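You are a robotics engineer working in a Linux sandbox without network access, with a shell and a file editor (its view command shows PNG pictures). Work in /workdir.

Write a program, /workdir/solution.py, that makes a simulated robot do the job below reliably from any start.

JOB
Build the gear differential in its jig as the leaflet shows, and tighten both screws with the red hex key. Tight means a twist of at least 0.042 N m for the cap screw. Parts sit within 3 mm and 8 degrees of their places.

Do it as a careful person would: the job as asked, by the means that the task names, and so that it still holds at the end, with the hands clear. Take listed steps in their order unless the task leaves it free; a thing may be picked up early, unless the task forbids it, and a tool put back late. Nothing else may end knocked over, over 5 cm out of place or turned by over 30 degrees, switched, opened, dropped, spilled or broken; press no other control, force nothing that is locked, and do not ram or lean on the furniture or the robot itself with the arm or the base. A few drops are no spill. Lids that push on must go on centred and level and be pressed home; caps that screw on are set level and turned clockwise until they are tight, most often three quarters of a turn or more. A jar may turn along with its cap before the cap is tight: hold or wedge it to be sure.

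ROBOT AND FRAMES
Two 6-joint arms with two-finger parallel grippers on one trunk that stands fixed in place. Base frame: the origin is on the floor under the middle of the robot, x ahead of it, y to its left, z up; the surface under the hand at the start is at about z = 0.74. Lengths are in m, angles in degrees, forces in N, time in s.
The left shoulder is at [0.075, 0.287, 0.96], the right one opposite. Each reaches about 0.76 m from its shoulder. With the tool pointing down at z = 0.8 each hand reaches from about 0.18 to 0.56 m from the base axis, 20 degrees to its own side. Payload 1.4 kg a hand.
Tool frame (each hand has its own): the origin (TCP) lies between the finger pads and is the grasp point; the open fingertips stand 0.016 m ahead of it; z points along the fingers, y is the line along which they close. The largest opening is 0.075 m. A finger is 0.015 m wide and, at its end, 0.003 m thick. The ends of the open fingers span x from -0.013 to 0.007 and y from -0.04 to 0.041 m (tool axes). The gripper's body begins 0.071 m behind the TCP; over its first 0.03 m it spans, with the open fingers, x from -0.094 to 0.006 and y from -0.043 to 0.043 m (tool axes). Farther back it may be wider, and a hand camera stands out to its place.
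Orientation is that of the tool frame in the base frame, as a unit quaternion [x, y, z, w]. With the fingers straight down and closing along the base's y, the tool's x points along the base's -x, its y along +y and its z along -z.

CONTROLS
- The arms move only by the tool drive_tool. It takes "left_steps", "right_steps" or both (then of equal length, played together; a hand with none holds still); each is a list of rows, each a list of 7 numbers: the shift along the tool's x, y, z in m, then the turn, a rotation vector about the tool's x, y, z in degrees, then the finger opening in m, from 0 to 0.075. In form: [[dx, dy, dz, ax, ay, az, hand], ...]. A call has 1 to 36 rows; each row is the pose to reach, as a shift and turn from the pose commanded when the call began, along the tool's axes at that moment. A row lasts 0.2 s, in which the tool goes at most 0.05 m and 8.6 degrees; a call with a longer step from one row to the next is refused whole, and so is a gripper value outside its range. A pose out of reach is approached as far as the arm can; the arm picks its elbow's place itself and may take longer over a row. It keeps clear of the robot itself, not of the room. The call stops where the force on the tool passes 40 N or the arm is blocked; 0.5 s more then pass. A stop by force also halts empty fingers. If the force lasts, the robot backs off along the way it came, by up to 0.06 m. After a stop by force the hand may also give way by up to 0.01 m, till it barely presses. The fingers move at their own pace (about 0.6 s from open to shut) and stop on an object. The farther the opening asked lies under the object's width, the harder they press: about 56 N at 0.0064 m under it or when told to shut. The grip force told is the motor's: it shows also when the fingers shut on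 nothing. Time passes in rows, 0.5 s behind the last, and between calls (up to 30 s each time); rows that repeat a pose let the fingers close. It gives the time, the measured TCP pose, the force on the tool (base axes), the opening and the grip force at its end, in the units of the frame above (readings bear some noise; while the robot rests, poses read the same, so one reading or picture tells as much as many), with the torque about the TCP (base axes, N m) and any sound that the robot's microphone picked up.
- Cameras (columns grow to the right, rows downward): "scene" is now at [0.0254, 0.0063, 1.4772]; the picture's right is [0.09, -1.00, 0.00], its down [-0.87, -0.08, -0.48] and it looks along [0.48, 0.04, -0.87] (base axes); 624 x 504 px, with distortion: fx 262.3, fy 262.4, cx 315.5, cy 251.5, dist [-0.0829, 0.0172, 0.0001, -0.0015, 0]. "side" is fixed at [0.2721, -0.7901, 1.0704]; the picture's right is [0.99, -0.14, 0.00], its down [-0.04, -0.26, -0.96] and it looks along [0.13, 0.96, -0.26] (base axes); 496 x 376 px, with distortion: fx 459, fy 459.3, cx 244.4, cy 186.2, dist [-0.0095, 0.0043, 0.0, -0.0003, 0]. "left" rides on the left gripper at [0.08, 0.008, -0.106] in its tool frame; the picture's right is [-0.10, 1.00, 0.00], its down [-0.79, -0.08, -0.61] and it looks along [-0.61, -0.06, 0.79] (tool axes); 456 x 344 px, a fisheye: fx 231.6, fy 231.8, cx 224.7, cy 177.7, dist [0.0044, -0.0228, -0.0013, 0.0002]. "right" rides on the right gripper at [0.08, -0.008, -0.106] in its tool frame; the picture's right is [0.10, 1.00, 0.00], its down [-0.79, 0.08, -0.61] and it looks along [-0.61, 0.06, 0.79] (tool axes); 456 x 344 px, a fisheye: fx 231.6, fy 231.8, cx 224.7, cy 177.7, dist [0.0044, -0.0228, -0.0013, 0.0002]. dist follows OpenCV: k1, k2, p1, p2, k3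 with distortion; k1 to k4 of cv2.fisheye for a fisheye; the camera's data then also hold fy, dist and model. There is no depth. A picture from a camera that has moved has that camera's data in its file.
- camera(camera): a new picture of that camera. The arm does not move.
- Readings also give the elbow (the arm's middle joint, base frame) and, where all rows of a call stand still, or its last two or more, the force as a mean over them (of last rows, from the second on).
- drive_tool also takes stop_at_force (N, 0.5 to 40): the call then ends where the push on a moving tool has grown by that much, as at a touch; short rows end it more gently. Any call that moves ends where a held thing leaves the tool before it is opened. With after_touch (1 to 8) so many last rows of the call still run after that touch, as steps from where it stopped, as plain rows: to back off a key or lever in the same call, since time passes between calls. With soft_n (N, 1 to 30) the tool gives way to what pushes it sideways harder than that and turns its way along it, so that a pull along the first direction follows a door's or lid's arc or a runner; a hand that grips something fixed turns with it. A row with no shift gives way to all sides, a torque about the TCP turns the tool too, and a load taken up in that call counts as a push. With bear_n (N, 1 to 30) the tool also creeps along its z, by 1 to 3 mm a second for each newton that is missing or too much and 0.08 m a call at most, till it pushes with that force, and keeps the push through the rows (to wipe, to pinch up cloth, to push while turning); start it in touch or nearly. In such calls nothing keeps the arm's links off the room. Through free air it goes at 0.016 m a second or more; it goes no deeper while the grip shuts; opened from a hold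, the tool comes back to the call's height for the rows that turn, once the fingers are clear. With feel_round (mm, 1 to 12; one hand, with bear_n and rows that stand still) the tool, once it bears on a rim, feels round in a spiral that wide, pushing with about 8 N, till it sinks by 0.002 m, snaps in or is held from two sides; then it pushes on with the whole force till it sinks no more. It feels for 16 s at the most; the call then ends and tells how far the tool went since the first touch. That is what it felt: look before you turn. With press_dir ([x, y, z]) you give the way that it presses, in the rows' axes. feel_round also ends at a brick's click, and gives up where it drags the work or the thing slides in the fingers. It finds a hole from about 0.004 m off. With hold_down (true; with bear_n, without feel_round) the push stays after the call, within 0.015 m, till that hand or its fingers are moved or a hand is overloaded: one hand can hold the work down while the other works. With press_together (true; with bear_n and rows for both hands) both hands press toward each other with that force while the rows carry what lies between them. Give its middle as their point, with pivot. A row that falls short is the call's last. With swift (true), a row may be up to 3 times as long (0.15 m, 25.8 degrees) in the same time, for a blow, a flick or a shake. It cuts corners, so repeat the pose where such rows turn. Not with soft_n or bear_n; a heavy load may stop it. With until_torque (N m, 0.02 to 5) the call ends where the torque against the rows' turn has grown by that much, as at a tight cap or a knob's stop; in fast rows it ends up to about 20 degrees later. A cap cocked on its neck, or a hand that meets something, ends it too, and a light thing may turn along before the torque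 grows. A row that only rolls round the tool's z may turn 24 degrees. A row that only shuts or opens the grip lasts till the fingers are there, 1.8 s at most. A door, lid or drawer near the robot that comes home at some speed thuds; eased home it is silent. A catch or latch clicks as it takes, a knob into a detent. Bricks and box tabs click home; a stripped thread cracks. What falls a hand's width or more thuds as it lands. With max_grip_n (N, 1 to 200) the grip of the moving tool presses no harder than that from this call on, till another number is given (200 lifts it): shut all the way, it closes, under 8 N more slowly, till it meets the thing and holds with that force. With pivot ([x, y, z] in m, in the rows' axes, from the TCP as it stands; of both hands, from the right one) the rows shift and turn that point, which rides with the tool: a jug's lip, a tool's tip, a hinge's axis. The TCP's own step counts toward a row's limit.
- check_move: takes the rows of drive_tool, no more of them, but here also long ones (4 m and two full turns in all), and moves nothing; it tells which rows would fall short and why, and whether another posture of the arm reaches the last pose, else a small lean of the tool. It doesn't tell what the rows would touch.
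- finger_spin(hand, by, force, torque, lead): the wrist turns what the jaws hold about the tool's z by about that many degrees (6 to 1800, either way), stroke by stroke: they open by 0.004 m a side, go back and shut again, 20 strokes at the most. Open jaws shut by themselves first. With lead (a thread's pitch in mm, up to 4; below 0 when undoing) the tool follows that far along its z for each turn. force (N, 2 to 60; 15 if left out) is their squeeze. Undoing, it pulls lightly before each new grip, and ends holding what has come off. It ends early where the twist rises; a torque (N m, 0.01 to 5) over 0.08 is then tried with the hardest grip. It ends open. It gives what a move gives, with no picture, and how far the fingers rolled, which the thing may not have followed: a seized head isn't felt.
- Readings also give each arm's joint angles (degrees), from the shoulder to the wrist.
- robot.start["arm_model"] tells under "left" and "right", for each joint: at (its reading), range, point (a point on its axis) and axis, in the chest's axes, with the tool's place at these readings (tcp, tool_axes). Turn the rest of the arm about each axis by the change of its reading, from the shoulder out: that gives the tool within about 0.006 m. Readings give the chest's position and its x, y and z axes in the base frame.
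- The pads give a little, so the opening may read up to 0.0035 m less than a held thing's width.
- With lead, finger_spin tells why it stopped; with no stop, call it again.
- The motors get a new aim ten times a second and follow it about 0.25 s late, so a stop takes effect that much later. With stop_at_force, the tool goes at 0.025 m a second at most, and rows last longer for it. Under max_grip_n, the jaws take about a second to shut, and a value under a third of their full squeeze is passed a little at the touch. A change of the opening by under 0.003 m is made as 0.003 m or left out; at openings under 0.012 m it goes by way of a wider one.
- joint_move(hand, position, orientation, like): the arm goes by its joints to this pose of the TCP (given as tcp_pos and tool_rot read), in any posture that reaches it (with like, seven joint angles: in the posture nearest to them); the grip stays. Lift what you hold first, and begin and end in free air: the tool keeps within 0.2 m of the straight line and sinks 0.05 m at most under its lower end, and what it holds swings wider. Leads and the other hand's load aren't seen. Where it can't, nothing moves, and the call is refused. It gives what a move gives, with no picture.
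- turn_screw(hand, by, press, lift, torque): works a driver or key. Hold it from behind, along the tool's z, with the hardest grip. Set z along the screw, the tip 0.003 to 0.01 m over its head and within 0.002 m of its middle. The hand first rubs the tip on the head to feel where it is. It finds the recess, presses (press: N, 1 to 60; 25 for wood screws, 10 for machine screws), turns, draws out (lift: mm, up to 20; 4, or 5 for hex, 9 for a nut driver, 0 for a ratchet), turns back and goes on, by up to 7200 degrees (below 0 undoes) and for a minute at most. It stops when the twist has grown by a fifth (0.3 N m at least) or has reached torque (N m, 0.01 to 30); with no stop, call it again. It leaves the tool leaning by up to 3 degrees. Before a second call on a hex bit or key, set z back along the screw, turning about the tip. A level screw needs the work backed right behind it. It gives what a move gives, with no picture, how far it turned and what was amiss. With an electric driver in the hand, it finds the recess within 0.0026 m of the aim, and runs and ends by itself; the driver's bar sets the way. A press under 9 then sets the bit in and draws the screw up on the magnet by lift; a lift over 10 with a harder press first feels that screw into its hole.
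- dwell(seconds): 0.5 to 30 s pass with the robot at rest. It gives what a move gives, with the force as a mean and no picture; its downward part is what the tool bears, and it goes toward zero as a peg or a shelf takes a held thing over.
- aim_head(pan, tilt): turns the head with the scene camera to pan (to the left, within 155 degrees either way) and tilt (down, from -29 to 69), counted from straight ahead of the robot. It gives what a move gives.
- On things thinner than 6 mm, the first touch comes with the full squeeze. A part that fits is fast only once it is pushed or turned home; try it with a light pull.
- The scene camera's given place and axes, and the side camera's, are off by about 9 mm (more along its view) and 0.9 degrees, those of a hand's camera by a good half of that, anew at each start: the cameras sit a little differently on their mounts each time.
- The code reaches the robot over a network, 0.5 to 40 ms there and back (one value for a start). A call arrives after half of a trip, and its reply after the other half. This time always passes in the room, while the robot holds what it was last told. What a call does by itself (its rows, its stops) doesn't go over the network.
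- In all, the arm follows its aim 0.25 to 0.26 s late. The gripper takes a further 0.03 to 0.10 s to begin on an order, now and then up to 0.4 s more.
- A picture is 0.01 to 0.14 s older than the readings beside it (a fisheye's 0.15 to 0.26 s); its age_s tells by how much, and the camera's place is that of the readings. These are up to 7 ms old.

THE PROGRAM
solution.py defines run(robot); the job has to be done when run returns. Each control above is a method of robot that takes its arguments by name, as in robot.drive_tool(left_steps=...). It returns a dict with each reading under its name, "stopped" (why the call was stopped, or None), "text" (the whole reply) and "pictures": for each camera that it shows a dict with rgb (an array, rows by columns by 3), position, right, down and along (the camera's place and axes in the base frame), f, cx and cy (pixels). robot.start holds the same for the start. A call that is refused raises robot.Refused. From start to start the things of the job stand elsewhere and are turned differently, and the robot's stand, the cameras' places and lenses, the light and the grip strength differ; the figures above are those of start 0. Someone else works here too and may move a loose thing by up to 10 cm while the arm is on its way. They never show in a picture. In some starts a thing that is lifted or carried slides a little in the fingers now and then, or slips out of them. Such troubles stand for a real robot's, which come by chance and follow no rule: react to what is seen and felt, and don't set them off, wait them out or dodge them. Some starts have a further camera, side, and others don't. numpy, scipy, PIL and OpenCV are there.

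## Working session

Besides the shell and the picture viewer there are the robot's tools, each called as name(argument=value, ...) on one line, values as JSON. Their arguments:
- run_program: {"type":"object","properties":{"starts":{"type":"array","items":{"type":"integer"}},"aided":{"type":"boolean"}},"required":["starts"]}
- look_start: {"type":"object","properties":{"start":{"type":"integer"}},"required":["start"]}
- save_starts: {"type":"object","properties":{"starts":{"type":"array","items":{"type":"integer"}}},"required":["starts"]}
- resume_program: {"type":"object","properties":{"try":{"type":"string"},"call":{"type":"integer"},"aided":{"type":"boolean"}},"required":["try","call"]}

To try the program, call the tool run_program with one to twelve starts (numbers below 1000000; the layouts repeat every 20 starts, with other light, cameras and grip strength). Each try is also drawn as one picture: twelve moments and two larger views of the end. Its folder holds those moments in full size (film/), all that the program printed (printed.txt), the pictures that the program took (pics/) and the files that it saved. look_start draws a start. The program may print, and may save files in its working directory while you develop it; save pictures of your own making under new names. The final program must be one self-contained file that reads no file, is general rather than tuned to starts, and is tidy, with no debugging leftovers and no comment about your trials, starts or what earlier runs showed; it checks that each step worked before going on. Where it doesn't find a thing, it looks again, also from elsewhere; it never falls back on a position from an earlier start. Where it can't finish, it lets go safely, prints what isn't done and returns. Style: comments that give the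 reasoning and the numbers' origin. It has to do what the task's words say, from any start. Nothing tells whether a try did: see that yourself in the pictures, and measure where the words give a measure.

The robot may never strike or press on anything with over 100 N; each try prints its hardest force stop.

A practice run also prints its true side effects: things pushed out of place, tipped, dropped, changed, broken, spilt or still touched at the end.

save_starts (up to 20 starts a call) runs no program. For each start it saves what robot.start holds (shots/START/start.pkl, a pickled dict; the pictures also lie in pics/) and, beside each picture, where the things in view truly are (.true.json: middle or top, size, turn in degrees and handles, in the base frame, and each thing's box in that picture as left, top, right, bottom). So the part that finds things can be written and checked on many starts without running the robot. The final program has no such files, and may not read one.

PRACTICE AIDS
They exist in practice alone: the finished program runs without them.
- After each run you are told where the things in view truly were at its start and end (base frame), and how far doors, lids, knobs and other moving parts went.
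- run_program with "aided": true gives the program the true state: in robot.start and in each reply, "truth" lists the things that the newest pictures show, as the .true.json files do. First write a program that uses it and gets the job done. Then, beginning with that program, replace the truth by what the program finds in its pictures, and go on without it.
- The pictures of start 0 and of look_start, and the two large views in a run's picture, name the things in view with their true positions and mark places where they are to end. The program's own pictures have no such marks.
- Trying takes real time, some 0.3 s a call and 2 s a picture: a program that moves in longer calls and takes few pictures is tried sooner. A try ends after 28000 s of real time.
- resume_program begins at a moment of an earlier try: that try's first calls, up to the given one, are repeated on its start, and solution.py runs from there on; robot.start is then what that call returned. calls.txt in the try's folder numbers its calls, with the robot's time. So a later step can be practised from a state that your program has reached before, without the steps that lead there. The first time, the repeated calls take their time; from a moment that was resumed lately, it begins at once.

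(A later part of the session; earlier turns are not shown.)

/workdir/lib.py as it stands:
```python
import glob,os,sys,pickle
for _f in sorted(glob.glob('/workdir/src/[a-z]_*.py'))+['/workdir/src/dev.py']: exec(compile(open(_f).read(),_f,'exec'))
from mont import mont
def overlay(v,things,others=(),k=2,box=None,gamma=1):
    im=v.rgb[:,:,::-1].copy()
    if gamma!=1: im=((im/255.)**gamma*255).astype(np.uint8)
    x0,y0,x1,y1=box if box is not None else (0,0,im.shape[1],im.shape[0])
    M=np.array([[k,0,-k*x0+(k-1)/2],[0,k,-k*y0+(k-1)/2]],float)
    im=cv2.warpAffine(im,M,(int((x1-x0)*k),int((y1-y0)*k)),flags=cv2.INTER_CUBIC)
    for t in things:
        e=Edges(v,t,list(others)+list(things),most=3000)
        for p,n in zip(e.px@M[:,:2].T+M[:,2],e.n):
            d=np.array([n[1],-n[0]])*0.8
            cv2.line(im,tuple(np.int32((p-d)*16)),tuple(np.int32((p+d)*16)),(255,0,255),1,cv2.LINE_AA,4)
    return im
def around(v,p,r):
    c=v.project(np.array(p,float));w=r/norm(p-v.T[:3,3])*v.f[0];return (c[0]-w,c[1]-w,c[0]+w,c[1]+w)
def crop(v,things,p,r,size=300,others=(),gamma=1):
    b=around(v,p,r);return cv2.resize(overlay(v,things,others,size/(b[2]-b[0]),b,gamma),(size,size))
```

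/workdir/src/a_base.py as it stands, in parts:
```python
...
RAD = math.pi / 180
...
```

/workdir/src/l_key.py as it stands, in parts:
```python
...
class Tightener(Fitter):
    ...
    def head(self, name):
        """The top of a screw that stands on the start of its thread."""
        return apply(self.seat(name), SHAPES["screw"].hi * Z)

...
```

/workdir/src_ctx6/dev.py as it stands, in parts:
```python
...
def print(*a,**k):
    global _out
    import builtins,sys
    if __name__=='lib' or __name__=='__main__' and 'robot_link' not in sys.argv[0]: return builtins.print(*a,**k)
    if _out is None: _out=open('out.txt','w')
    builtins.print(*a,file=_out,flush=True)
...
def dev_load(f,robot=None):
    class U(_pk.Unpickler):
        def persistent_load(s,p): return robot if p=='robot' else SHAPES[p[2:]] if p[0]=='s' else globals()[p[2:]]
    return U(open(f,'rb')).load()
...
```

```bash
cd /workdir; for s in 86 99 81 87 82; do echo "=== $s"; python3 ks.py runs/036_start$s/out.txt 0 999 | cut -c1-130 > /tmp/k$s.txt; wc -l /tmp/k$s.txt; grep -E "^(plan|sweep)" /tmp/k$s.txt; done; echo; head -24 /tmp/k86.txt; echo; head -24 /tmp/k99.txt
```

```text
=== 86
197 /tmp/k86.txt
plan key right 7.14 [  5.  46.  88.  34. -59. -77.] [  4.  44.  87.  36. -59. -77.] 0.029 lean 60 [ 0.  0. -4.] to [ 523. -162.  7
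sweep first screw right [440. 376.]
sweep first screw right [472. 348.]
sweep first screw right [472. 348.]
sweep first screw right [442. 378.]
sweep second screw right [440. 376.]
sweep second screw right [440. 376.]
sweep second screw right [440. 376.]
sweep second screw right [440. 376.]
=== 99
116 /tmp/k99.txt
plan key right 2.74 [ 24.  21. 114.  37. -11. -69.] [ 24.  20. 112.  40. -11. -69.] 0.029 lean 10 [ 0.  0. -4.] to [ 392. -184.  7
sweep first screw right [497. 313.]
sweep first screw right [492. 308.]
sweep second screw right [502. 318.]
sweep second screw right [499. 316.]
sweep second screw right [499. 316.]
sweep second screw right [357. 293.]
=== 81
177 /tmp/k81.txt
plan key right 2.51 [ 16.  25. 110.  44.  -8. -77.] [ 15.  24. 108.  47.  -8. -78.] 0.029 lean 5 [ 0.  0. -4.] to [ 377. -227.  75
sweep first screw right [502. 318.]
sweep second screw right [142.  78.]
sweep second screw right [499. 316.]
sweep second screw right [160.  96.]
sweep second screw right [142.  78.]
=== 87
98 /tmp/k87.txt
plan key right 2.51 [ 12.  32.  99.  49.  -8. -77.] [ 12.  31.  97.  52.  -7. -77.] 0.029 lean 5 [ 0.  0. -4.] to [ 442. -245.  75
sweep first screw right [502. 318.]
sweep first screw right [360. 296.]
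sweep second screw right [497. 313.]
sweep second screw right [357. 293.]
=== 82
49 /tmp/k82.txt
plan key right 2.25 [  7.  28. 106.  47.  -1. -82.] [  7.  27. 104.  50.  -1. -82.] 0.029 lean 0 [-0.  0. -4.] to [ 420. -286.  75
sweep first screw right [499. 316.]
sweep second screw right [494. 310.]

plan key right 7.14 [  5.  46.  88.  34. -59. -77.] [  4.  44.  87.  36. -59. -77.] 0.029 lean 60 [ 0.  0. -4.] to [ 523. -162.  7
sweep first screw right [440. 376.]
1 m0 h-0.0,-0.0,-1.8 | -0.6,-1.0,-1.0 -2.1,0.9,0.7  lag 0.77 c 15/-19/0 r 72/-160/6
watch 0.61 0.77 [-0.7 -4.4  0.  -2.9  0.1  1. ] (np.int64(242), np.float64(0.6652892561983471)) SLIP
observed [ 0.3  0.2 -0.4 -2.  -0.1  0.7] at point [ 0.3  0.2 -0.4]
2 m0 h-0.1,1.4,-2.0 | -0.3,-1.1,-1.4 -1.3,-0.1,0.3 B-5.7,4.0,-8.6 lag 0.59 c 14/-66/0 r 74/-158/2
3 m1 h-0.1,1.4,-2.2 | -0.8,-0.4,-1.4 -1.0,1.7,0.2  lag 0.85 c 14/-124/0 r 73/-161/2
4 m2 h-0.1,1.4,-2.5 | -0.6,-0.1,-1.4 -1.3,0.8,0.5  lag 1.03 c 14/-179/0 r 71/-159/3
5 m3 h-0.1,1.4,-2.7 | -1.1,-1.1,-3.5* -2.1,1.0,-2.2*  lag 1.36 c 14/120/0 r 70/-158/2
6 m0 h-0.7,0.7,-2.9 | -0.8,-0.4,-3.3* -1.8,1.3,-2.3*  lag 1.14 c 14/58/0 r 73/-159/1
7 m0 h-1.2,0.5,-3.1 | -0.5,-0.3,-3.1* -1.7,1.6,-2.3*  lag 1.19 c 14/-1/0 r 70/-159/2
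8 m0 h-1.5,0.3,-3.4 | -0.9,-0.4,-0.6 -0.9,2.4,-1.5  lag 0.95 c 16/-61/3 r 70/-159/2
9 m0 h-2.2,1.7,-3.6 | -0.8,-0.4,-0.6 -1.2,2.2,1.0  lag 0.85 c 14/-120/0 r 68/-160/4
10 m1 h-2.2,1.7,-3.8 | -0.9,-0.6,-0.9 -1.4,2.2,0.8  lag 0.85 c 14/-178/0 r 73/-160/3
11 m2 h-2.2,1.7,-4.0 | -0.5,0.1,-0.5 -0.7,2.8,1.1  lag 0.78 c 13/122/0 r 75/-160/1
12 m3 h-2.2,1.7,-4.3 | -2.3,-0.9,-0.8 -3.1,2.8,1.1  lag 0.74 c 13/68/0 r 69/-160/4
observed [-0.5 -1.7 -0.1 -1.3  0.5  0.3] at point [-0.5 -1.7 -0.1]
13 m4 h0.0,0.0,-4.5 | -1.0,0.8,-1.7 -2.5,2.9,-1.2  lag 1.34 c 15/43/3 r 69/-158/1
14 m0 h-1.7,2.0,-4.7 |  B-5.1,-1.5,-6.9 lag 0 c 13/99/0 r 68/-88/4
15 m1 h-1.7,2.0,-4.9 | -0.7,0.1,0.0 B-7.0,-1.1,-5.1 lag 0.0 c 13/97/0 r 69/-128/3
16 m2 h-1.7,2.0,-5.0 | -0.3,-0.5,-0.5 -0.7,3.2,1.5  lag 0.64 c 13/44/0 r 70/-160/3
17 m3 h-1.7,2.0,-5.2 |  B-3.1,-2.0,-6.6 lag 0 c 13/44/0 r 72/-101/3
observed [-0.2 -0.6 -0.  -0.3  0.1  0.1] at point [-0.2 -0.6 -0. ]
18 m4 h0.0,0.0,-5.4 | -0.2,0.2,0.0 -0.3,2.9,-0.5  lag 0.33 c 13/-14/0 r 71/-163/2

plan key right 2.74 [ 24.  21. 114.  37. -11. -69.] [ 24.  20. 112.  40. -11. -69.] 0.029 lean 10 [ 0.  0. -4.] to [ 392. -184.  7
sweep first screw right [497. 313.]
1 m0 h-0.0,-0.0,-1.8 |  B16.4,24.1,-8.6 lag 0 
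the right arm can't reach there; trying again
glide off right [ 0.083  0.262  1.39  -3.861  0.008 -0.089] None t: 854.1
sweep first screw right [492. 308.]
watch 0.43 0.65 [ 5.5  4.7 -3.3  2.7 -3.3 -0. ] (np.int64(574), np.float64(0.8937282229965157)) SLIP
observed [-0.3 -0.4  0.9  0.3 -0.3 -0. ] at point [-0.4 -0.5  0.9]
the right arm can't reach there; trying again
glide off right [ 0.039  1.167 -1.551 -4.139 -0.002 -0.07 ] None t: 874.1
there is no room to turn the first screw; trying again
SKIPPED ('first screw',) there is no room to turn the first screw
sweep second screw right [502. 318.]
observed [-0.3 -0.4  0.5 -0.1 -0.   0. ] at point [-0.4 -0.3  0.5]
2 m0 h-0.0,-0.0,-1.8 | 0.6,-0.3,-1.9* 1.6,-1.2,-2.5* 2.1,-1.5,-1.2* 1.3,-1.7,-1.1*  lag 0.6 c 14/-61/0 r 74/142/1
watch 0.27 0.43 [-1.9  4.2 -2.2  2.2  0.2  0.4] (np.int64(330), np.float64(0.7818181818181819)) SLIP
watch 0.27 0.46 [-1.4  1.5 -2.1  0.5  0.5  0.3] (np.int64(373), np.float64(0.646112600536193)) SLIP
observed [ 0.4  0.2  0.1  0.  -0.1 -0.5] at point [0.4 0.2 0.1]
3 m0 h0.3,-0.2,-2.3 | -1.5,-0.6,-1.8* 0.6,-0.3,-2.1* 2.9,-0.0,-0.5* 3.2,-1.0,-0.8*  lag 0.94 c 14/115/0 r 75/143/2
4 m0 h-0.5,-0.5,-2.7 | -1.4,-0.7,-4.0* B0.4,-2.4,-9.2 lag 0.0 c 14/115/0 r 78/-67/3
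5 m1 h-1.4,-0.9,-3.2 |  B-2.2,-2.3,-7.2 lag 0 c 14/115/0 r 78/-26/4
6 m2 h-1.4,-0.9,-3.6 | -1.0,-2.3,-3.6* B-2.4,-3.5,-15.7 lag 0.0 c 14/115/0 r 80/-66/4
7 m3 h-2.0,-2.3,-4.1 |  B-3.0,-2.7,-7.6 lag 0 c 14/115/0 r 72/-27/4
observed [ 0.6 -0.9  1.3 -0.4  0.1 -0.1] at point [ 0.6 -0.9  1.3]
```

```bash
cd /workdir; head -30 /tmp/k87.txt; echo; head -20 /tmp/k81.txt; echo; head -36 /tmp/k82.txt
```

```text
plan key right 2.51 [ 12.  32.  99.  49.  -8. -77.] [ 12.  31.  97.  52.  -7. -77.] 0.029 lean 5 [ 0.  0. -4.] to [ 442. -245.  75
sweep first screw right [502. 318.]
1 m0 h-0.0,-0.0,-1.8 | 0.5,-0.4,-2.4* 1.9,-0.8,-2.6* 2.0,-0.9,-2.0* 1.7,-1.1,-2.0*  lag 0.52 c 14/177/0 r 75/141/1
2 m0 h0.3,-0.2,-2.3 | -0.1,-0.5,-2.6* 0.9,-0.7,-2.7* 1.0,-0.8,-1.8* 1.0,-1.2,-2.0*  lag 0.72 c 14/-5/0 r 75/142/0
3 m0 h0.2,-0.5,-2.7 | -0.3,-1.1,-2.2* 1.1,-0.7,-2.5* 1.4,-0.9,-1.5* 1.0,-1.0,-1.7*  lag 0.37 c 14/174/0 r 74/140/1
4 m0 h0.1,-1.2,-3.2 | -0.4,0.2,-2.1* 1.7,-0.6,-2.5* 1.8,-0.7,-1.7* 1.6,-0.8,-1.7*  lag 0.48 c 13/-9/0 r 75/140/0
5 m0 h-0.2,-1.1,-3.6 | -0.4,0.3,-2.2* 1.8,-0.9,-2.4* 1.9,-0.8,-1.5* 2.1,-0.9,-1.7*  lag 0.42 c 13/166/0 r 73/140/0
6 m0 h-0.4,-0.9,-4.1 | -0.1,-0.5,-2.0* 1.2,-0.6,-2.4* 1.8,-0.5,-1.4* 2.1,-1.0,-1.5*  lag 0.56 c 12/-16/0 r 75/141/1
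watch 0.24 0.56 [-5.   4.1 -3.3  2.3  2.7 -0.4] (np.int64(460), np.float64(0.7239130434782609)) SLIP
watch 0.30 0.51 [-0.9  0.7 -2.1 -0.1 -0.2  0.6] (np.int64(296), np.float64(0.5574324324324325)) SLIP
observed [-0.4 -0.1  0.  -0.   0.4 -0. ] at point [-0.4 -0.1  0. ]
7 m0 h-0.5,-1.2,-4.5 | -1.0,0.6,-3.2* 1.3,-0.7,-3.4* 2.6,0.2,-2.9* 3.1,-0.8,-2.9*  lag 0.3 c 12/161/0 r 74/141/1
the right arm can't reach there; trying again
sweep first screw right [360. 296.]
observed [-0.9  0.4  1.2 -0.  -0.1  0.4] at point [-1.   0.4  1.2]
8 m0 h-1.1,-0.8,-5.0 | 1.0,0.0,-1.1 2.6,-0.0,-1.3  lag 0.37 c 12/94/0 r 73/118/0
9 m1 h-1.1,-0.8,-5.2 | 0.6,-0.4,0.0 1.9,0.3,1.2  lag 0.61 c 12/41/0 r 73/119/0
10 m2 h-1.1,-0.8,-5.4 | 2.0,-0.1,-1.0 3.0,0.1,0.5  lag 0.73 c 16/18/5 r 70/119/1
11 m3 h-1.1,-0.8,-5.7 | 0.2,-0.7,0.0 2.0,-0.0,0.7  lag 0.65 c 12/21/0 r 72/119/2
observed [ 1.4  0.6 -0.3  0.4 -1.1 -0.2] at point [ 1.4  0.6 -0.4]
12 m4 h0.0,0.0,-5.1 | 0.7,0.2,-2.1* 2.5,0.0,-1.4*  lag 0.61 c 12/-40/0 r 71/119/1
13 m0 h0.4,0.1,-5.4 | 0.3,-0.5,-1.7 2.0,0.5,-0.9  lag 0.75 c 15/-101/5 r 70/119/1
14 m1 h0.4,0.1,-5.6 | 1.0,-0.0,0.0 1.7,0.3,0.9  lag 0.56 c 12/-102/0 r 73/119/1
15 m2 h0.4,0.1,-4.9 | -0.2,-0.2,-0.7 1.7,0.1,-1.3  lag 0.75 c 11/-161/0 r 70/119/2
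16 m3 h0.4,0.1,-5.1 | -0.3,-0.0,-2.0* 1.5,0.5,-1.3*  lag 0.73 c 15/139/5 r 70/119/2
17 m0 h0.3,0.1,-5.3 | 0.8,-0.0,0.0 2.3,-1.5,0.6  lag 0.73 c 11/134/0 r 73/120/1
18 m1 h0.3,0.1,-4.9 | 0.2,0.4,-1.2 2.2,0.8,-1.4  lag 0.65 c 11/79/0 r 71/119/1
19 m2 h0.3,0.1,-5.1 | 0.8,-0.0,-0.1 2.3,-0.1,1.0  lag 0.52 c 11/18/0 r 70/119/2
20 m3 h0.3,0.1,-5.4 | -0.0,-0.8,0.0 1.1,-1.3,0.8  lag 0.54 c 11/-46/0 r 71/119/1
observed [ 0.4  0.3  0.1  0.3 -0.3 -0.3] at point [0.4 0.3 0.1]

plan key right 2.51 [ 16.  25. 110.  44.  -8. -77.] [ 15.  24. 108.  47.  -8. -78.] 0.029 lean 5 [ 0.  0. -4.] to [ 377. -227.  75
sweep first screw right [502. 318.]
1 m0 h-0.0,-0.0,-1.8 |  B-1.6,-2.2,-7.9 lag 0 r -5/-85/0
2 m1 h-0.0,-0.0,-2.3 |  B-1.2,-2.7,-5.5 lag 0 r -5/-85/0
3 m2 h-0.0,-0.0,-2.7 |  B-1.3,-1.5,-7.0 lag 0 r -5/-85/0
4 m3 h-0.0,-0.0,-3.2 |  B-2.1,-2.1,-6.6 lag 0 r -5/-85/0
observed [-1.2 -0.5  0.1 -0.3  0.7  0.1] at point [-1.2 -0.5  0.1]
5 m4 h0.0,0.0,-3.6 |  B-2.2,-0.1,-6.8 lag 0 r -5/-85/0
6 m5 h0.0,0.0,-4.1 |  B-1.3,-2.2,-5.2 lag 0 r -5/-85/0
7 m6 h0.0,0.0,-4.5 |  B-1.7,-1.4,-6.2 lag 0 r -5/-85/0
8 m7 h0.0,0.0,-5.0 | -2.0,-3.1,-2.0* 1.6,-1.7,-4.8* B3.6,-2.8,-5.1 lag 0.58 r -5/-85/0
9 m8 h-1.2,-1.9,-5.5 | -0.0,-0.2,-4.0* B0.7,-0.4,-15.5 lag 0.0 r -5/-85/0
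observed [ 0.2 -0.5  0.3 -0.3  0.   0. ] at point [ 0.2 -0.5  0.3]
10 m9 h0.0,0.0,-5.9 |  B-2.1,-2.7,-6.4 lag 0 r -5/-85/0
11 m10 h0.0,0.0,-6.4 | -1.5,0.0,-2.9* B-0.1,-1.4,-5.6 lag 0.0 r -5/-85/0
12 m11 h-0.9,0.0,-6.8 | -0.5,-2.4,-2.9* B1.1,-1.5,-13.5 lag 0.0 r -5/-85/0
13 m12 h-1.3,-1.4,-7.0 | -2.2,-0.7,-2.6* 0.5,-0.9,-2.9* 1.1,-3.1,-2.8* 2.0,-3.1,-1.9*  lag 0.36 r -5/-85/0
14 m0 h-2.6,-1.8,-7.0 | -0.4,-0.2,-2.9* 1.5,-0.8,-3.0* 1.8,-3.0,-2.7* 1.2,-3.4,-2.1*  lag 0.31 r -5/-85/0
15 m0 h-2.8,-2.0,-7.0 | -1.1,-0.7,-2.5* 2.4,-1.0,-2.9* 3.7,-2.8,-2.9* 4.4,-2.8,-2.0*  lag 0.44 r -5/-85/0
16 m0 h-3.4,-2.4,-7.0 | -0.5,-0.7,-2.9* 1.4,-0.8,-3.2* 1.9,-2.8,-2.8* 0.8,-3.1,-1.6*  lag 0.56 r -5/-85/0

plan key right 2.25 [  7.  28. 106.  47.  -1. -82.] [  7.  27. 104.  50.  -1. -82.] 0.029 lean 0 [-0.  0. -4.] to [ 420. -286.  75
sweep first screw right [499. 316.]
1 m0 h-0.0,-0.0,-1.8 | 0.1,0.2,-1.2 1.1,-0.8,-1.9* 0.5,0.0,-2.4* 0.2,-0.9,-1.9*  lag 0.25 c 14/56/0 r 77/136/1
2 m0 h0.7,-0.5,-2.3 | -0.4,0.2,-2.4* 0.2,-0.3,-2.5* 0.6,-0.6,-2.5* 0.1,-1.2,-2.2*  lag 0.35 c 14/-129/0 r 78/137/1
3 m0 h0.4,-0.4,-2.7 | -0.7,0.4,-2.2* 1.0,-1.1,-2.3* 1.0,-0.9,-1.7* 0.5,-1.7,-1.9*  lag 0.31 c 14/47/0 r 73/137/0
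4 m0 h0.0,-0.2,-3.2 | -0.0,-0.1,-2.1* 0.3,-0.7,-2.2* 1.0,-0.7,-1.9* 0.3,-1.6,-1.6*  lag 0.29 c 13/-137/0 r 74/137/1
5 m0 h-0.0,-0.2,-3.6 | -0.7,0.7,-2.1* 0.6,-0.8,-2.3* 0.9,-1.1,-2.2* 0.8,-1.7,-1.5*  lag 0.32 c 13/39/0 r 74/138/1
6 m0 h-0.4,0.2,-4.1 | -0.4,0.3,-1.7 0.4,-1.2,-1.8* 0.8,-0.4,-1.4* 0.1,-0.7,-1.5*  lag 0.31 c 12/-140/0 r 75/138/1
7 m0 h-0.2,-0.5,-4.5 | -0.2,0.3,-1.6 0.3,-0.3,-1.8* 0.4,-0.2,-2.0* -0.2,-1.0,-1.5*  lag 0.29 c 12/39/0 r 75/138/1
8 m0 h-0.0,-0.6,-5.0 | 0.1,0.1,-1.5 0.3,-0.2,-1.9* 0.3,-0.4,-1.6* -0.3,-0.6,-1.3*  lag 0.47 c 12/-142/0 r 73/138/0
9 m0 h0.2,-0.8,-5.5 | 0.7,-0.4,0.0 0.1,-1.1,0.2 0.3,0.3,-2.3* 0.2,-0.8,-1.6*  lag 0.48 c 11/47/0 r 75/138/1
10 m0 h0.1,-1.1,-5.4 | -0.7,0.1,0.0 -1.1,-0.6,-0.0 1.2,0.4,-0.7 0.1,-0.4,-0.9  lag 0.37 c 11/-124/0 r 74/136/0
11 m1 h0.1,-1.1,-5.6 | -0.5,0.1,0.0 -0.8,-0.5,0.1 -0.7,0.4,0.1 0.6,0.4,0.7  lag 0.3 c 11/58/0 r 75/137/2
12 m2 h0.1,-1.1,-6.0 | -0.6,1.6,-1.3 0.3,0.3,-1.7 0.5,-0.3,-1.6 -0.0,-0.8,-1.6  lag 0.49 c 15/-122/5 r 69/138/1
13 m3 h0.1,-1.1,-6.5 | -0.9,0.0,0.0 0.3,0.2,-1.2 1.2,-0.4,-2.7* 1.3,-0.5,-1.9*  lag 2.05 c 10/177/0 r 70/-161/1
sweep second screw right [494. 310.]
watch 0.39 0.62 [-0.1  1.5 -0.7  0.9  0.3 -0.4] (np.int64(198), np.float64(0.6060606060606061)) SLIP
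observed [ 0.5  1.4 -0.3  0.9 -0.4 -0.4] at point [ 0.3  1.  -0.4]
14 m0 h-0.0,-0.0,-1.8 | -1.5,-0.6,0.0 -1.0,-1.1,-0.3 -0.5,-0.2,-0.4 0.9,-0.1,0.1  lag 0.34 c 14/-26/0 r 75/133/1
15 m1 h-0.0,-0.0,-2.1 | 0.4,0.6,0.0 0.8,-0.4,-0.4 0.8,-0.3,-1.6 1.2,-1.6,-2.3*  lag 0.4 c 14/158/0 r 75/133/1
16 m0 h0.0,-0.0,-2.4 | -1.2,0.0,-2.5* 0.6,-0.4,-2.5* 1.4,0.1,-2.8* 1.6,-1.2,-2.2*  lag 0.34 c 14/-25/0 r 78/133/1
17 m0 h-0.7,0.0,-2.9 | 0.3,0.8,-0.1 -0.3,-0.3,-2.4* 1.1,0.0,-2.8* 1.4,-1.1,-2.0*  lag 0.34 c 13/163/0 r 76/132/1
18 m0 h-0.9,-0.1,-3.3 | -0.4,0.0,-2.3* -0.1,0.4,-2.5* 1.8,0.3,-2.3* 1.9,-1.2,-1.9*  lag 0.41 c 13/-22/0 r 75/134/1
19 m0 h-1.2,-0.1,-3.8 | 0.2,-0.1,-2.1* 0.7,0.2,-2.4* 1.2,0.1,-2.6* 1.6,-1.1,-1.7*  lag 0.42 c 12/153/0 r 75/133/1
20 m0 h-1.0,-0.2,-4.3 | 0.3,-0.3,0.0 0.2,-0.9,0.0 -0.1,-0.6,0.1 1.3,-0.7,-1.4  lag 0.31 c 12/-19/0 r 76/133/1
21 m1 h-1.0,-0.2,-4.7 | -0.3,0.1,-1.9* 0.2,0.4,-2.1* 1.3,-0.1,-2.1* 1.6,-1.1,-1.7*  lag 0.22 c 12/155/0 r 73/132/1
22 m0 h-1.2,-0.1,-5.1 | -0.4,0.8,-1.9* 0.7,-0.1,-2.3* 2.0,-0.4,-2.1* 2.1,-1.6,-1.6*  lag 0.23 c 11/-27/0 r 74/132/1
23 m0 h-1.4,0.4,-5.6 | 0.7,-0.3,-1.4 1.8,-1.1,-1.6 1.9,-0.7,-1.8 2.3,-1.5,-1.2  lag 0.31 c 11/155/0 r 73/133/1
24 m1 h-1.4,0.4,-6.1 | -0.8,0.9,0.0 1.5,-0.6,-2.2* 1.5,0.0,-2.5* 1.6,-1.1,-2.0*  lag 0.3 c 11/-27/0 r 73/133/1
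25 m0 h-0.5,0.0,-5.8 | 0.0,0.0,-2.1* 0.3,0.0,-2.4* 1.5,-0.2,-2.2* 1.7,-1.4,-1.9*  lag 0.28 c 10/170/0 r 75/133/1
26 m0 h-0.5,0.0,-6.3 | -0.3,0.6,-2.0* 0.7,-0.6,-2.0* 0.8,-0.2,-2.2*  lag 1.73 c 10/109/0 r 72/-111/0
observed [-0.5 -0.2 -0.4 -0.5  0.3  0. ] at point [-0.5 -0.2 -0.4]
observed [-0.3 -0.5  0.6 -0.3 -0.5  0. ] at point [-0.3 -0.5  0.6]
no grip on the cup; trying again
no grip on the cup; trying again
watch 0.20 0.48 [ 0.3 -0.3 -3.5 -0.4 -4.3  0.7] (np.int64(408), np.float64(0.571078431372549)) SLIP
```

```bash
cd /workdir; awk '/^plan key/{f=1} f' runs/036_start95/out.txt | grep -E "look|observed|watch|stroke|in hand|gripped|sweep" | cut -c1-170 | head -44; cat show.py
```

```text
 look 555 right flange board 0.89|jig 0.74|key 0.80 [-0.2 -0.   0.6 -0.  -0.1  0.1] v1.7 m0 
 look 557 right flange board 0.92|key 0.72 [-0.1 -0.4  1.1  0.2  0.2  0. ] v1.0 m2 
 look 561 right flange board 0.92|key 0.64 [-0.1 -0.   0.3 -0.1 -0.4 -0.1] v1.0 m2 
 look 564 right flange board 0.91|key 0.60 [-0.  -0.2  0.3  0.  -0.1 -0.1] v0.9 m0 
gripped 0.0144 [-2.5 -0.1  0.5 -0.3  1.4  1. ]
 look 566 right flange board 0.91 [ 2.1 -0.3  0.2  0.  -0.3  0.4] v0.7 m38|key 0.51 [ 0.1 -0.2  0.6  0.5  1.2 -0.1] v2.9 m1 
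 look 568 right flange board 0.90 
in hand 0.0133 [ 0.2 -0.7  0.7 -1.  -0.7  0.3]
sweep first screw right [144.  80.]
 look 570 right flange board 0.90|gear board 0.97|jig 0.97|ring 0.65 
 look 572 right flange board 0.92|jig 0.93|gear board 0.97|ring 0.65|case 0.30 
 look 574 left gear board 0.96|jig 0.72|flange board 0.96|key 0.76 [-1.1 -0.9  0.4  0.9  1.1 -0.3] v2.2 m5 
 look 575 right flange board 0.93|jig 0.94|gear board 0.97|ring 0.66|case 0.27 
   observed [-1.7  0.6  0.8  1.2  1.1 -0.4] at point [-1.3  0.2  0.8]
 look 578 right flange board 0.92|gear board 0.97|jig 0.88|ring 0.66|case 0.40 
 look 581 right flange board 0.94|gear board 0.97|jig 0.90|ring 0.60|case 0.19 
 stroke 0 miss 0 head [-0.  -0.  -1.8] hover [0.8 0.7 3.3]
 look 590 right flange board 0.93|gear board 0.97|jig 0.86|ring 0.67|case 0.17 
 look 595 right flange board 0.92|gear board 0.97|jig 0.89|ring 0.65|case 0.25 
 stroke 1 miss 1 head [-0. -0. -2.] hover [0.8 0.9 3.6]
 look 602 right flange board 0.93|gear board 0.97|jig 0.86|ring 0.64|case 0.32 
 look 606 right flange board 0.94|gear board 0.97|jig 0.91|ring 0.63|case 0.27 
 stroke 2 miss 2 head [-0.  -0.  -2.2] hover [0.7 0.7 2.5]
 look 611 right flange board 0.93|gear board 0.97|jig 0.87|ring 0.66|case 0.31 
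 look 617 right flange board 0.94|gear board 0.97|jig 0.90|ring 0.70|case 0.26 
 stroke 3 miss 3 head [-0.  -0.  -2.5] hover [0.5 0.7 3.9]
 look 626 right flange board 0.92|gear board 0.97|jig 0.90|ring 0.67|case 0.25 
 look 627 right flange board 0.93|gear board 0.97|jig 0.89|ring 0.66|case 0.29 
 look 629 left gear board 0.97|jig 0.78|flange board 0.96|key 0.80 [-1.5 -1.  -1.   1.6  0.6 -0.3] v2.2 m8 
 look 630 right flange board 0.95|gear board 0.97|jig 0.86|ring 0.66|case 0.27 
   watch 0.23 0.59 [-0.1 -0.7  0.5 -0.9  0.2  0.9] (np.int64(447), np.float64(0.7002237136465325)) SLIP
   observed [-1.7  0.6  0.   0.6  0.9  0.7] at point [-1.7  0.6  0. ]
 look 635 right flange board 0.94|gear board 0.97|jig 0.88|ring 0.65|case 0.27 
 stroke 4 miss 4 head [ 0.   0.  -2.7] hover [0.8 1.  3.9]
 look 642 right flange board 0.93|gear board 0.97|jig 0.89|ring 0.63|case 0.34 
 look 645 right flange board 0.94|gear board 0.97|jig 0.90|ring 0.60|case 0.28 
 stroke 5 miss 5 head [ 0.   0.  -2.9] hover [0.5 1.  3.7]
 look 655 right flange board 0.92|gear board 0.97|jig 0.87|ring 0.64|case 0.20 
 look 660 right flange board 0.93|jig 0.88|gear board 0.97|ring 0.64|case 0.24 
 stroke 6 miss 6 head [ 0.  0. -3.] hover [0.5 1.  4. ]
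 look 666 right flange board 0.93|gear board 0.97|jig 0.85|ring 0.61|case 0.16 
 look 669 right flange board 0.94|gear board 0.97|jig 0.89|ring 0.70|case 0.22 
 stroke 7 miss 7 head [ 0.   0.  -3.3] hover [0.8 0.9 3.9]
 look 678 right flange board 0.93|gear board 0.96|jig 0.88|ring 0.62|case 0.18 
"""show.py run ids|all|a-b [-r radius_mm (0: whole picture)] [-n no overlay] [-s size] [-c cols] [-t thing]"""
from lib import *
import argparse
a=argparse.ArgumentParser();a.add_argument('run');a.add_argument('ids',nargs='*');a.add_argument('-r',type=float,default=45);a.add_argument('-n',action='store_true')
a.add_argument('-s',type=int,default=320);a.add_argument('-c',type=int,default=4);a.add_argument('-t');a.add_argument('-o',default='view/a.png');a.add_argument('-b',action='store_true');a.add_argument('-g',type=float,default=0.8);a.add_argument('-z',type=float,default=0);a=a.parse_args()
d=glob.glob('runs/%s*'%a.run)[0];have=sorted(int(os.path.basename(f)[:4]) for f in glob.glob(d+'/v/*.pkl'))
ids=[]
for s in a.ids or ['0-99999']:
    lo,hi=(s.split('-')*2)[:2];ids+=[i for i in have if int(lo)<=i<=int(hi)]
ims=[]
for i in ids:
    v,th,wanted,tool=dev_load(d+'/v/%04d.pkl'%i);T={t.name:t for t in th}
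    for plain in([True,False] if a.b else [a.n]):
        draw=[] if plain else th+v.own[:1]+[t for t in v.own if 'fingers' in t.name]
        if a.r==0: im=overlay(v,draw,k=a.s/320,box=(0,0,456,270),gamma=a.g)
        else:
            n=a.t or (wanted[0] if wanted else 'jig');im=crop(v,draw,(T[n].centre() if n in T else T['jig'].centre())+a.z*1e-3*Z,a.r*1e-3,a.s,gamma=a.g)
        cv2.putText(im,str(i),(3,14),0,0.5,(0,0,255),1);ims.append(im)
mont(ims,a.o,1,a.c);print(ids)
```

```bash
cd /workdir; cat src/e_world.py; sed -n 60,141p src/a_base.py
```

```text
# ---------------------------------------------------------------------------- where things truly are

class Arm:
    """One arm's readings, and the corrections that turn them into true places.

    The corrections are joint offsets (0-5), the shoulder's place (6-11), the camera's seat (12-17), sag under
    the arm's weight (18-21) and a slack (22-27) for the rest, which holds near the present pose only.
    """

    SLACK = np.r_[[0.8 * MM] * 3, [0.15 * RAD] * 3]
    DOUBT = np.r_[[2.5 * RAD] * 6, [10 * MM] * 3, [0.3 * RAD] * 3, 4 * MM, 3 * MM, 6 * MM, [0.35 * RAD] * 3,
                  [0.8 * RAD] * 4, SLACK]

    def __init__(self, start, name):
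        self.name, self.chain, self.fix = name, Chain(start, name), np.zeros(len(self.DOUBT))
        self.fix[18:22] = np.array([0.4, 0, 0.4, 1.0]) * RAD  # the usual sag of a level link
        self.opening = self.fingers = None
        self.read(start)
        self.seat = inv(self.chain.fk(self.q)) @ View(start["pictures"][name]).told

    def read(self, reply):
        told = frame(reply[self.name + "_tcp_pos"], Rotation.from_quat(reply[self.name + "_tool_rot"]).as_matrix())
        joints = self.chain.joints(reply[self.name + "_joint angles"])
        # The joint readings are rounded to 0.1 degree, 0.7 mm at the tool; the tool's place is read more finely.
        J, weight = self.chain.jacobian(joints), np.diag([1e4] * 3 + [5e2] * 3)
        self.q = joints + np.linalg.lstsq(np.r_[weight @ J, 2e3 * np.eye(6)],
                                          np.r_[weight @ gap(told, self.chain.fk(joints)), np.zeros(6)], rcond=None)[0]
        self.force = np.array(reply[self.name + "_ft_force"])
        self.torque = np.array(reply[self.name + "_wrist_torque"])  #dev
        opening = reply[self.name + "_opening"]
        if self.opening is None or abs(opening - self.opening) > 0.15 * MM:
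            self.opening, self.fingers = opening, finger_shape(opening)

    def bend(self, q, fix):
        fore, pitch = math.sin(q[1] + q[2] - self.chain.crank), q[1] + q[2] + q[3]
        return fix[:6] + [0, fix[18] * math.sin(q[1]) + fix[19] * fore, fix[20] * fore,
                          fix[21] * math.sin(pitch), 0.7 * fix[21] * math.sin(q[4]) * math.cos(pitch), 0]

    def stand(self, fix):
        return nudge(frame(self.chain.base), fix[6:12]) @ frame(-self.chain.base)

    def tool(self, q=None, fix=None):
        q, fix = self.q if q is None else q, self.fix if fix is None else fix
        return nudge(self.stand(fix) @ self.chain.fk(q + self.bend(q, fix)), fix[22:])

    def eye(self, fix=None):
        """The camera in the tool's frame."""
        return self.seat @ nudge(np.eye(4), (self.fix if fix is None else fix)[12:18])

    def joints_for(self, T, margin=3 * RAD):
        """The readings at which the tool is truly at T; None if they are not well within the arm's range."""
        q = self.chain.ik(inv(self.stand(self.fix)) @ nudge(T, -self.fix[22:]))
        if q is None:
            return None
        q = q - self.bend(q - self.bend(q, self.fix), self.fix)
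        # Near the stretched elbow small steps of the tool need large ones of the joints.
        fine = (q > self.chain.lo + margin).all() and (q < self.chain.hi - margin).all() and q[2] > self.chain.crank + 4 * margin
        return q if fine else None

    def leverage(self, about, camera=False):
        """How each correction shifts (at the point `about`) and turns what rides on the tool or on the camera."""
        def pose(fix):
            return self.tool(fix=fix) @ self.eye(fix) if camera else self.tool(fix=fix)
        T = pose(self.fix)
        steps = np.array([pose(self.fix + 1e-6 * e) for e in np.eye(len(self.fix))]) @ inv(T) - np.eye(4)
        return np.r_[(steps[:, :3] @ np.r_[about, 1]).T, steps[:, (2, 0, 1), (1, 2, 0)].T] / 1e-6

    def body(self, T=None, fingers=None):
        T = self.tool() if T is None else T
        return [Thing(self.name + " fingers", fingers or self.fingers, T), Thing(self.name + " palm", PALM, T),
                Thing(self.name + " lens", LENS, T @ self.seat)]


class World:
    """The arms' corrections and the things' places, estimated together by a Kalman filter.

    The jig defines the frame. Every picture measures things against its camera, so what counts for a fit, the
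    place of one thing against another, is known far better than the readings alone would tell.
    """

    def __init__(self, arms, names):
        self.arms, self.things, self.grips, self.slot = arms, {}, {}, {}
        n = 0
        for name, size in [(a.name, len(a.fix)) for a in arms] + [(name, 6) for name in names]:
            self.slot[name], n = slice(n, n + size), n + size
        self.P = np.zeros((n, n))
        for arm in arms:
            self.P[self.slot[arm.name], self.slot[arm.name]] = np.diag(arm.DOUBT ** 2)

    def put(self, thing, cov, arm=None):
        """Starts a thing afresh at its present place, in `arm`'s fingers if given; `cov` is in the base's axes."""
        s, turn = self.slot[thing.name], np.kron(np.eye(2), thing.T[:3, :3])
        self.P[s], self.P[:, s] = 0, 0
        self.P[s, s] = turn.T @ cov @ turn
        self.things[thing.name] = thing
        self.grips.pop(thing.name, None)
        if arm:
            self.grips[thing.name] = arm, inv(arm.tool()) @ thing.T

    def loosen(self, thing, cov):
        s, turn = self.slot[thing.name], np.kron(np.eye(2), thing.T[:3, :3])
        self.P[s, s] += turn.T @ cov @ turn

    def forget(self, name):
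        self.things.pop(name, None)
        self.grips.pop(name, None)

    def held(self, arm):
        return next((self.things[name] for name, (a, _) in self.grips.items() if a is arm), None)

    def shake(self, arm):
        """Widens the doubt about an arm's joint offsets and slack, so that a picture can set them right again."""
        s = self.slot[arm.name]
        self.P[s, s] += np.diag(np.r_[[0.8 * RAD] * 6, np.zeros(16), [4 * MM] * 3, [RAD] * 3] ** 2)

    def state(self):
        return self.P.copy(), [arm.fix.copy() for arm in self.arms], [t.T for t in self.things.values()], dict(self.grips)

    def restore(self, state):
        self.P, fixes, places, self.grips = state
        for arm, fix in zip(self.arms, fixes):
            arm.fix = fix
        for thing, T in zip(self.things.values(), places):
            thing.T = T

    def read(self, reply):
        for arm in self.arms:
            before = arm.q
            arm.read(reply)
            way = np.abs(arm.q - before) @ [1, 1, 1, 0.6, 0.6, 0.3]
            # The slack is forgotten over some 25 degrees of joint travel, and play shows at the least movement.
            keep = math.exp(-way / (25 * RAD) - 0.02 * min(1, way / (0.7 * RAD)))
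            s = slice(self.slot[arm.name].stop - 6, self.slot[arm.name].stop)
            arm.fix[22:] *= keep
            self.P[s] *= keep
            self.P[:, s] *= keep
            self.P[s, s] += np.diag(arm.SLACK ** 2) * (1 - keep ** 2)
        self.carry()

    def carry(self):
        for name, (arm, grip) in self.grips.items():
            self.things[name].T = arm.tool() @ grip

    def correct(self, A, S, found, left):
        """Takes in that the quantity A x, of covariance S, was `found`, with the covariance `left`."""
        K = self.P @ A.T @ np.linalg.inv(S)
        self.P -= K @ (S - left) @ K.T
        x = K @ found
        for arm in self.arms:
            arm.fix += x[self.slot[arm.name]]
        for name, thing in self.things.items():
            mid = frame(thing.shape.mid)
            step = mid @ nudge(np.eye(4), x[self.slot[name]]) @ inv(mid)
            thing.T = thing.T @ step
            if name in self.grips:
                self.grips[name] = self.grips[name][0], self.grips[name][1] @ step
        self.carry()

    def leverage(self, thing, about):
        """How the state shifts (at the point `about`) and turns a thing."""
        A = np.zeros((6, len(self.P)))
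        if thing.name in self.slot:
            R = thing.T[:3, :3]
            A[:, self.slot[thing.name]] = np.block([[R, np.cross(R.T, about - thing.centre()).T], [0 * R, R]])
        arm = self.grips[thing.name][0] if thing.name in self.grips else next(
            (a for a in self.arms if thing.name == a.name + " fingers"), None)
        if arm:
            A[:, self.slot[arm.name]] = arm.leverage(about)
        return A

    def scene(self, arm):
        """Everything that `arm`'s camera can see or that can hide something from it."""
        return list(self.things.values()) + [t for a in self.arms for t in a.body()[:1 if a is arm else 3]]

    def orient(self, arm, view, marks):
        """Finds the camera roughly from all marks at once, while its place is too vague for any single one."""
        A = np.zeros((6, len(self.P)))
        A[:, self.slot[arm.name]] = arm.leverage(view.T[:3, 3], True)
        S = A @ self.P @ A.T
        if S[3:, 3:].trace() < (0.8 * RAD) ** 2:
            return True
        if locate_camera(view, marks, self.scene(arm), S)[0] < 0.4:
            return False
        noise = spread(3, 0.6)
        self.correct(A, S + noise, gap(view.T, arm.tool() @ arm.eye()), 0 * S)
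        return True

    def measure(self, arm, view, thing, need):
        """Fits one thing in a picture and takes that in if at least the share `need` of its edges shows.

        Returns that share, or None if too little of the thing can be seen from there to tell.
        """
        view.T, scene, centre = arm.tool() @ arm.eye(), self.scene(arm), thing.centre()
        ray = centre - view.T[:3, 3]
        if unit(ray) @ view.T[:3, 2] < 0.25:
            return None
        edges = Edges(view, thing, scene)
        if edges.clean.sum() < 10:
            return None
        A = self.leverage(thing, centre)
        A[:, self.slot[arm.name]] -= arm.leverage(centre, True)
        # Blur and glare move outlines by some tenths of a pixel: that mostly looks like another distance.
        pixel, size = norm(ray) / view.f[0], 2 * edges.px.std(0).max() + 3
        S = A @ self.P @ A.T + spread(0.12 * pixel / MM, 0.25 / size / RAD)
        S[:3, :3] += np.outer(ray, ray) * (0.3 / size) ** 2
        flow = edges.motion(centre)
        vague = math.sqrt(np.einsum("nij,jk,nik->", flow, S, flow) / len(flow))
        trial = thing.at(thing.T)
        score, left = fit_thing(trial, [view], scene, S, (None, 3, 2, 2) if vague > 2 else (3, 2))
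        mid = frame(thing.shape.mid)
        found = gap(trial.T @ mid, thing.T @ mid)
        self.last = found, vague, found @ np.linalg.solve(S, found)  #dev
        if score >= need:
            self.correct(A, S, found, left)
            view.T = arm.tool() @ arm.eye()
        return score
    return (a + period / 2) % period - period / 2


def nudge(T, d):
    """T shifted by d[:3] and turned about its own origin by d[3:], in the outer axes."""
    return frame(T[:3, 3] + d[:3], rot(d[3:6]) @ T[:3, :3])


def gap(A, B):
    """The d for which nudge(B, d) is A."""
    return np.r_[A[:3, 3] - B[:3, 3], rotvec(A[:3, :3] @ B[:3, :3].T)]


class Chain:
    """Kinematics of one arm, with the link lengths taken from the robot's arm model.

    Joint vectors are in radians and mirrored for the left arm, so both arms share one set of
    formulas: azimuth, shoulder, elbow, wrist pitch, wrist swing (0 is straight) and roll.
    """

    def __init__(self, start, hand):
        m = start["arm_model"][hand]
        P, A = np.array(m["point"]), np.array(m["axis"])
        self.sign = np.array([1, 1, 1, 1, 1, 1] if A[0][2] > 0 else [-1, 1, 1, 1, -1, -1], float)
        self.base = np.array([P[0][0], P[0][1], P[1][2]]) + np.round(start["chest position"], 3)
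        wrist = P[5] + A[5] * np.linalg.lstsq(np.c_[A[5], -A[6]], P[6] - P[5], rcond=None)[0][0]
        self.l = np.round([norm((P[1] - P[0])[:2]), norm(P[3] - P[1]), norm(P[4] - P[3]), norm(wrist - P[4])], 4)
        self.tip = np.array(m["tool_axes"]) @ (np.array(m["tcp"]) - wrist)
        fore = P[4] - P[3]
        self.crank = (m["at"][1] + m["at"][3]) * RAD - math.atan2(norm(fore[:2]), fore[2])
        ends = np.array([self.joints(e) for e in np.array(m["range"]).T])
        self.lo, self.hi = ends.min(0), ends.max(0)
        # Swung farther inward, the forearm would meet the trunk.
        (self.hi if hand == "right" else self.lo)[0] = -math.copysign(75 * RAD, self.base[1])

    def joints(self, reading):
        q = np.array(reading, float)[[0, 1, 3, 4, 5, 6]]
        q[4] -= 90
        return q * self.sign * RAD

    def reading(self, q):
        q = q / self.sign / RAD
        return [q[0], q[1], 0.0, q[2], q[3], q[4] + 90, q[5]]

    def links(self, q):
        """The tool's frame, and a point on and the direction of each joint's axis."""
        R1 = rz(q[0])
        out, side = R1[:, 0], R1[:, 1]
        pts = [self.base, self.base + self.l[0] * out]
        for length, a in zip(self.l[1:], (q[1], q[1] + q[2] - self.crank, q[1] + q[2] + q[3])):
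            pts.append(pts[-1] + length * (math.sin(a) * out + math.cos(a) * Z))
        R4 = R1 @ ry(q[1] + q[2] + q[3])
        R = R4 @ rx(q[4]) @ rz(q[5])
        return (frame(pts[4] + R @ self.tip, R), np.array(pts + [pts[4]]),
                np.array([Z, side, side, side, R4[:, 0], R[:, 2]]))

    def fk(self, q):
        return self.links(q)[0]

    def jacobian(self, q):
        T, pts, axes = self.links(q)
        return np.vstack([np.cross(axes, T[:3, 3] - pts).T, axes.T])

    def ik(self, T):
        """Elbow-up joints for the tool frame T (limits unchecked), or None beyond the arm's length."""
        R = T[:3, :3]
        w = T[:3, 3] - R @ self.tip - self.base
        az = math.atan2(w[1], w[0])
        S = rz(-az) @ R
        swing = -math.asin(max(-1, min(1, S[1, 2])))
        pitch = math.atan2(S[0, 2], S[2, 2]) % (2 * math.pi)
        roll = math.atan2(S[1, 0], S[1, 1])
        u = math.hypot(w[0], w[1]) - self.l[0] - self.l[3] * math.sin(pitch)
        v = w[2] - self.l[3] * math.cos(pitch)
        a, b = self.l[1:3]
        c = (u * u + v * v - a * a - b * b) / (2 * a * b)
        if abs(c) >= 1:
            return None
        bend = math.acos(c)
        q2 = math.atan2(u, v) - math.atan2(b * math.sin(bend), a + b * c)
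        q3 = bend + self.crank
        return np.array([az, q2, q3, pitch - q2 - q3, swing, roll])
```

```bash
cd /workdir; python3 show.py 036_start95 574 581 590 629 630 635 -r 22 -t "first screw" -z 12 -b -s 300 -c 4; python3 - <<'EOF'
from lib import *
c=dev_load('runs/036_start95/cp_second_screw.pkl')
for h in c.hands: print(h.name,(h.chain.lo/RAD).round(),(h.chain.hi/RAD).round(),h.chain.tip,h.chain.base,h.chain.l,h.chain.crank/RAD)
print(c.things['jig'].T[:3,3],c.head('first screw'),c.head('second screw'))
EOF
cat src/c_models.py
```

```text
[574, 581, 590, 629, 630, 635]
left [ -75.  -88.    2.  -88.  -88. -118.] [148. 118. 175.  88.  88. 118.] [ 0.044 -0.     0.166] [0.06 0.3  0.96] [0.02  0.264 0.252 0.074] 13.76137847478324
right [-148.  -88.    2.  -88.  -88. -118.] [ 75. 118. 175.  88.  88. 118.] [ 0.044 -0.     0.166] [ 0.06 -0.3   0.96] [0.02  0.264 0.252 0.074] 13.767689880501583
[ 0.35  -0.033  0.74 ] [ 0.35  -0.011  0.824] [ 0.35  -0.055  0.824]


def plate():
    return [box("black", 0, 7.8, 179, 179), box("white", 7.8, 7.85, 179, 179)]


def tube(x, y, top, outer, inner=0):
    at = spot(x, y)
    return [Cone("grey", 7.8, top, outer, at=at)] + [Cone("black", 9, top, inner, at=at, cut=True)] * (inner > 0)


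def bolt_circle(paint, z0, z1, r, angles, cut=True):
    return [Cone(paint, z0, z1, r, at=spot(PITCH / MM, 0, 0, a), cut=cut) for a in angles]


def planet(turn):
    at = frame(R=rz(turn * RAD) @ ry(90 * RAD))
    return [Cone("steel", 5, 24.5, 2, at=at), Cone("gold", 7.8, 13.9, 3.2, 7.2, at=at)]


# The kit's dimensions in mm, measured in close pictures. Each part's z is its axis, upward as it is built in;
# the jig and the boards have the base's axes when they stand square to the robot.
PITCH = 22.4 * MM  # radius of the circle of screw holes and dowels
KEY_TUBE = (55, -48)
SHAPES = {
    "jig": Shape([box("blue", 0, 15.2, 83, 118.8), box("grey", 15.2, 42.8, 42.9, 50.6),
                  box("shade", 15.2, 42.8, 20.2, 28.3, cut=True)], 2.5),
    "gear board": Shape(plate() + [box("grey", 7.8, 22.9, 31.3, 39.4, at=spot(-42.1, -42.1)),
                                   box("shade", 7.9, 22.9, 20.4, 28.6, at=spot(-42.1, -42.1), cut=True)]
                        + tube(-55.2, 55, 38.6, 8.4, 4.5) + tube(42, -38, 19.4, 5.5) + tube(0, 25, 13, 3.6), 3),
    "flange board": Shape(plate() + tube(*KEY_TUBE, 43.4, 7.9, 2.2) + tube(-8.1, -22, 22.6, 4.75, 2.4)
                          + tube(-8.1, -66, 22.6, 4.75, 2.4)
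                          + [Cone("dark", 7.8, 16.5, 21.4, at=spot(-45, 45)), Cone("grey", 16.5, 19.3, 15.6, at=spot(-45, 45)),
                             Cone("dark", 7.8, 16, 13.4, at=spot(-58, -25)), Cone("shade", 16, 19.1, 8.6, at=spot(-58, -25))], 3),
    "case": Shape([box("orange", 0, 14.5, 27.6, 19.6), Cone("orange", 14.5, 38.3, 27),
                   Cone("rust", 19.5, 38.3, 17.5, cut=True), Cone("hole", 0, 19.5, 4.4, cut=True)]
                  + [box("rust", 29.5, 38.3, 50.8, 5.2, at=spot(0, 0, 0, a), cut=True) for a in (45, 135)]
                  + bolt_circle("hole", 28, 38.3, 2.4, (0, 180)) + bolt_circle("steel", 38.3, 44, 1.75, (90, 270), False), 1.5),
    "sun": Shape([Cone("steel", 0, 1, 3, 4), Cone("steel", 1, 29.8, 4), Cone("grey", 29.8, 34.1, 14),
                  Cone("grey", 34.1, 38, 14, 7.2)], 1.2),
    "cross": Shape([box("dark", -3.6, 3.6, 10, 10)] + sum((planet(a) for a in (0, 90, 180, 270)), []), 1.2),
    "gasket": Shape([Cone("green", 0, 1.5, 27.1), Cone("green", 0, 1.5, 17.3, cut=True)]
                    + bolt_circle("hole", 0, 1.5, 2.1, (0, 90, 180, 270)), 1.5),
    "ring": Shape([Cone("dark", 0, 7.2, 28.8), Cone("dark", 7.2, 9.9, 17, 12), Cone("grey", 9.9, 21, 9.7),
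                   Cone("black", 0, 21, 4.4, cut=True)] + bolt_circle("black", 0, 7.2, 2.1, (0, 90, 180, 270)), 1.5),
    "bearing": Shape([Cone("steel", 0, 8, 15.9), Cone("cyan", 7.9, 8.02, 14.9), Cone("steel", 7.9, 8.04, 11.7),
                      Cone("shade", 0, 8.04, 10.5, cut=True)], 1.2),
    "cup": Shape([Cone("brass", 0, 22, 8), Cone("hole", 0, 22, 4.3, cut=True), box("hole", 13, 22, 17, 4.8, cut=True)], 1),
    "screw": Shape([Cone("black", 0, 14, 1.7), Cone("dark", 14, 18, 3.1)], 0.8, 70),
    "key": Shape([Cone("steel", 0, 65, 1.75), Cone("red", 65, 78.4, 5.8), box("red", 78.4, 94, 54.5, 13.2)], 1.5),
}
# The key is the one part that stands high, so its room is kept clear until it has been found.
KEY_ROOM = Shape([Cone("red", 8, 104, 30, at=spot(*KEY_TUBE))], 6)
# A finger's cross-sections from its tip back: tool z, back edge (x), inner and outer face (y from the gap).
FINGER = ((16, -6, 0, 2.7), (-10.3, -29.2, 0.8, 7.6), (-48.3, -62.8, 3.6, 23), (-54, -76, 3.8, 26.6))
FINGER_FRONT = 5.9


def finger_shape(opening, wider=None):
    """Both fingers at an opening, or all that they sweep from there to a wider one."""
    a, b = opening / MM / 2, (wider or opening) / MM / 2
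    cuts = [[[(x, s * y, z) for x, y in ((FINGER_FRONT, a + inner), (FINGER_FRONT, b + outer), (back, b + outer), (back, a + inner))]
             for z, back, inner, outer in FINGER] for s in (1, -1)]
    return Shape([Block("finger", c[i] + c[i + 1]) for c in cuts for i in range(3)], 1.5)


# The rest of the hand, a little oversize: slide rails, wrist motors, and the camera on its stalk.
PALM = Shape([box("finger", -101, -54, 102, 128, at=spot(-44, 0)), Cone("finger", -205, -101, 40, at=spot(-44, 0)),
              box("finger", -140, -112, 110, 30, at=spot(30, 0))], 6)
LENS = Shape([box("finger", -34, 3, 50, 50)], 6)
SHAPES["open"] = finger_shape(0.075)
```

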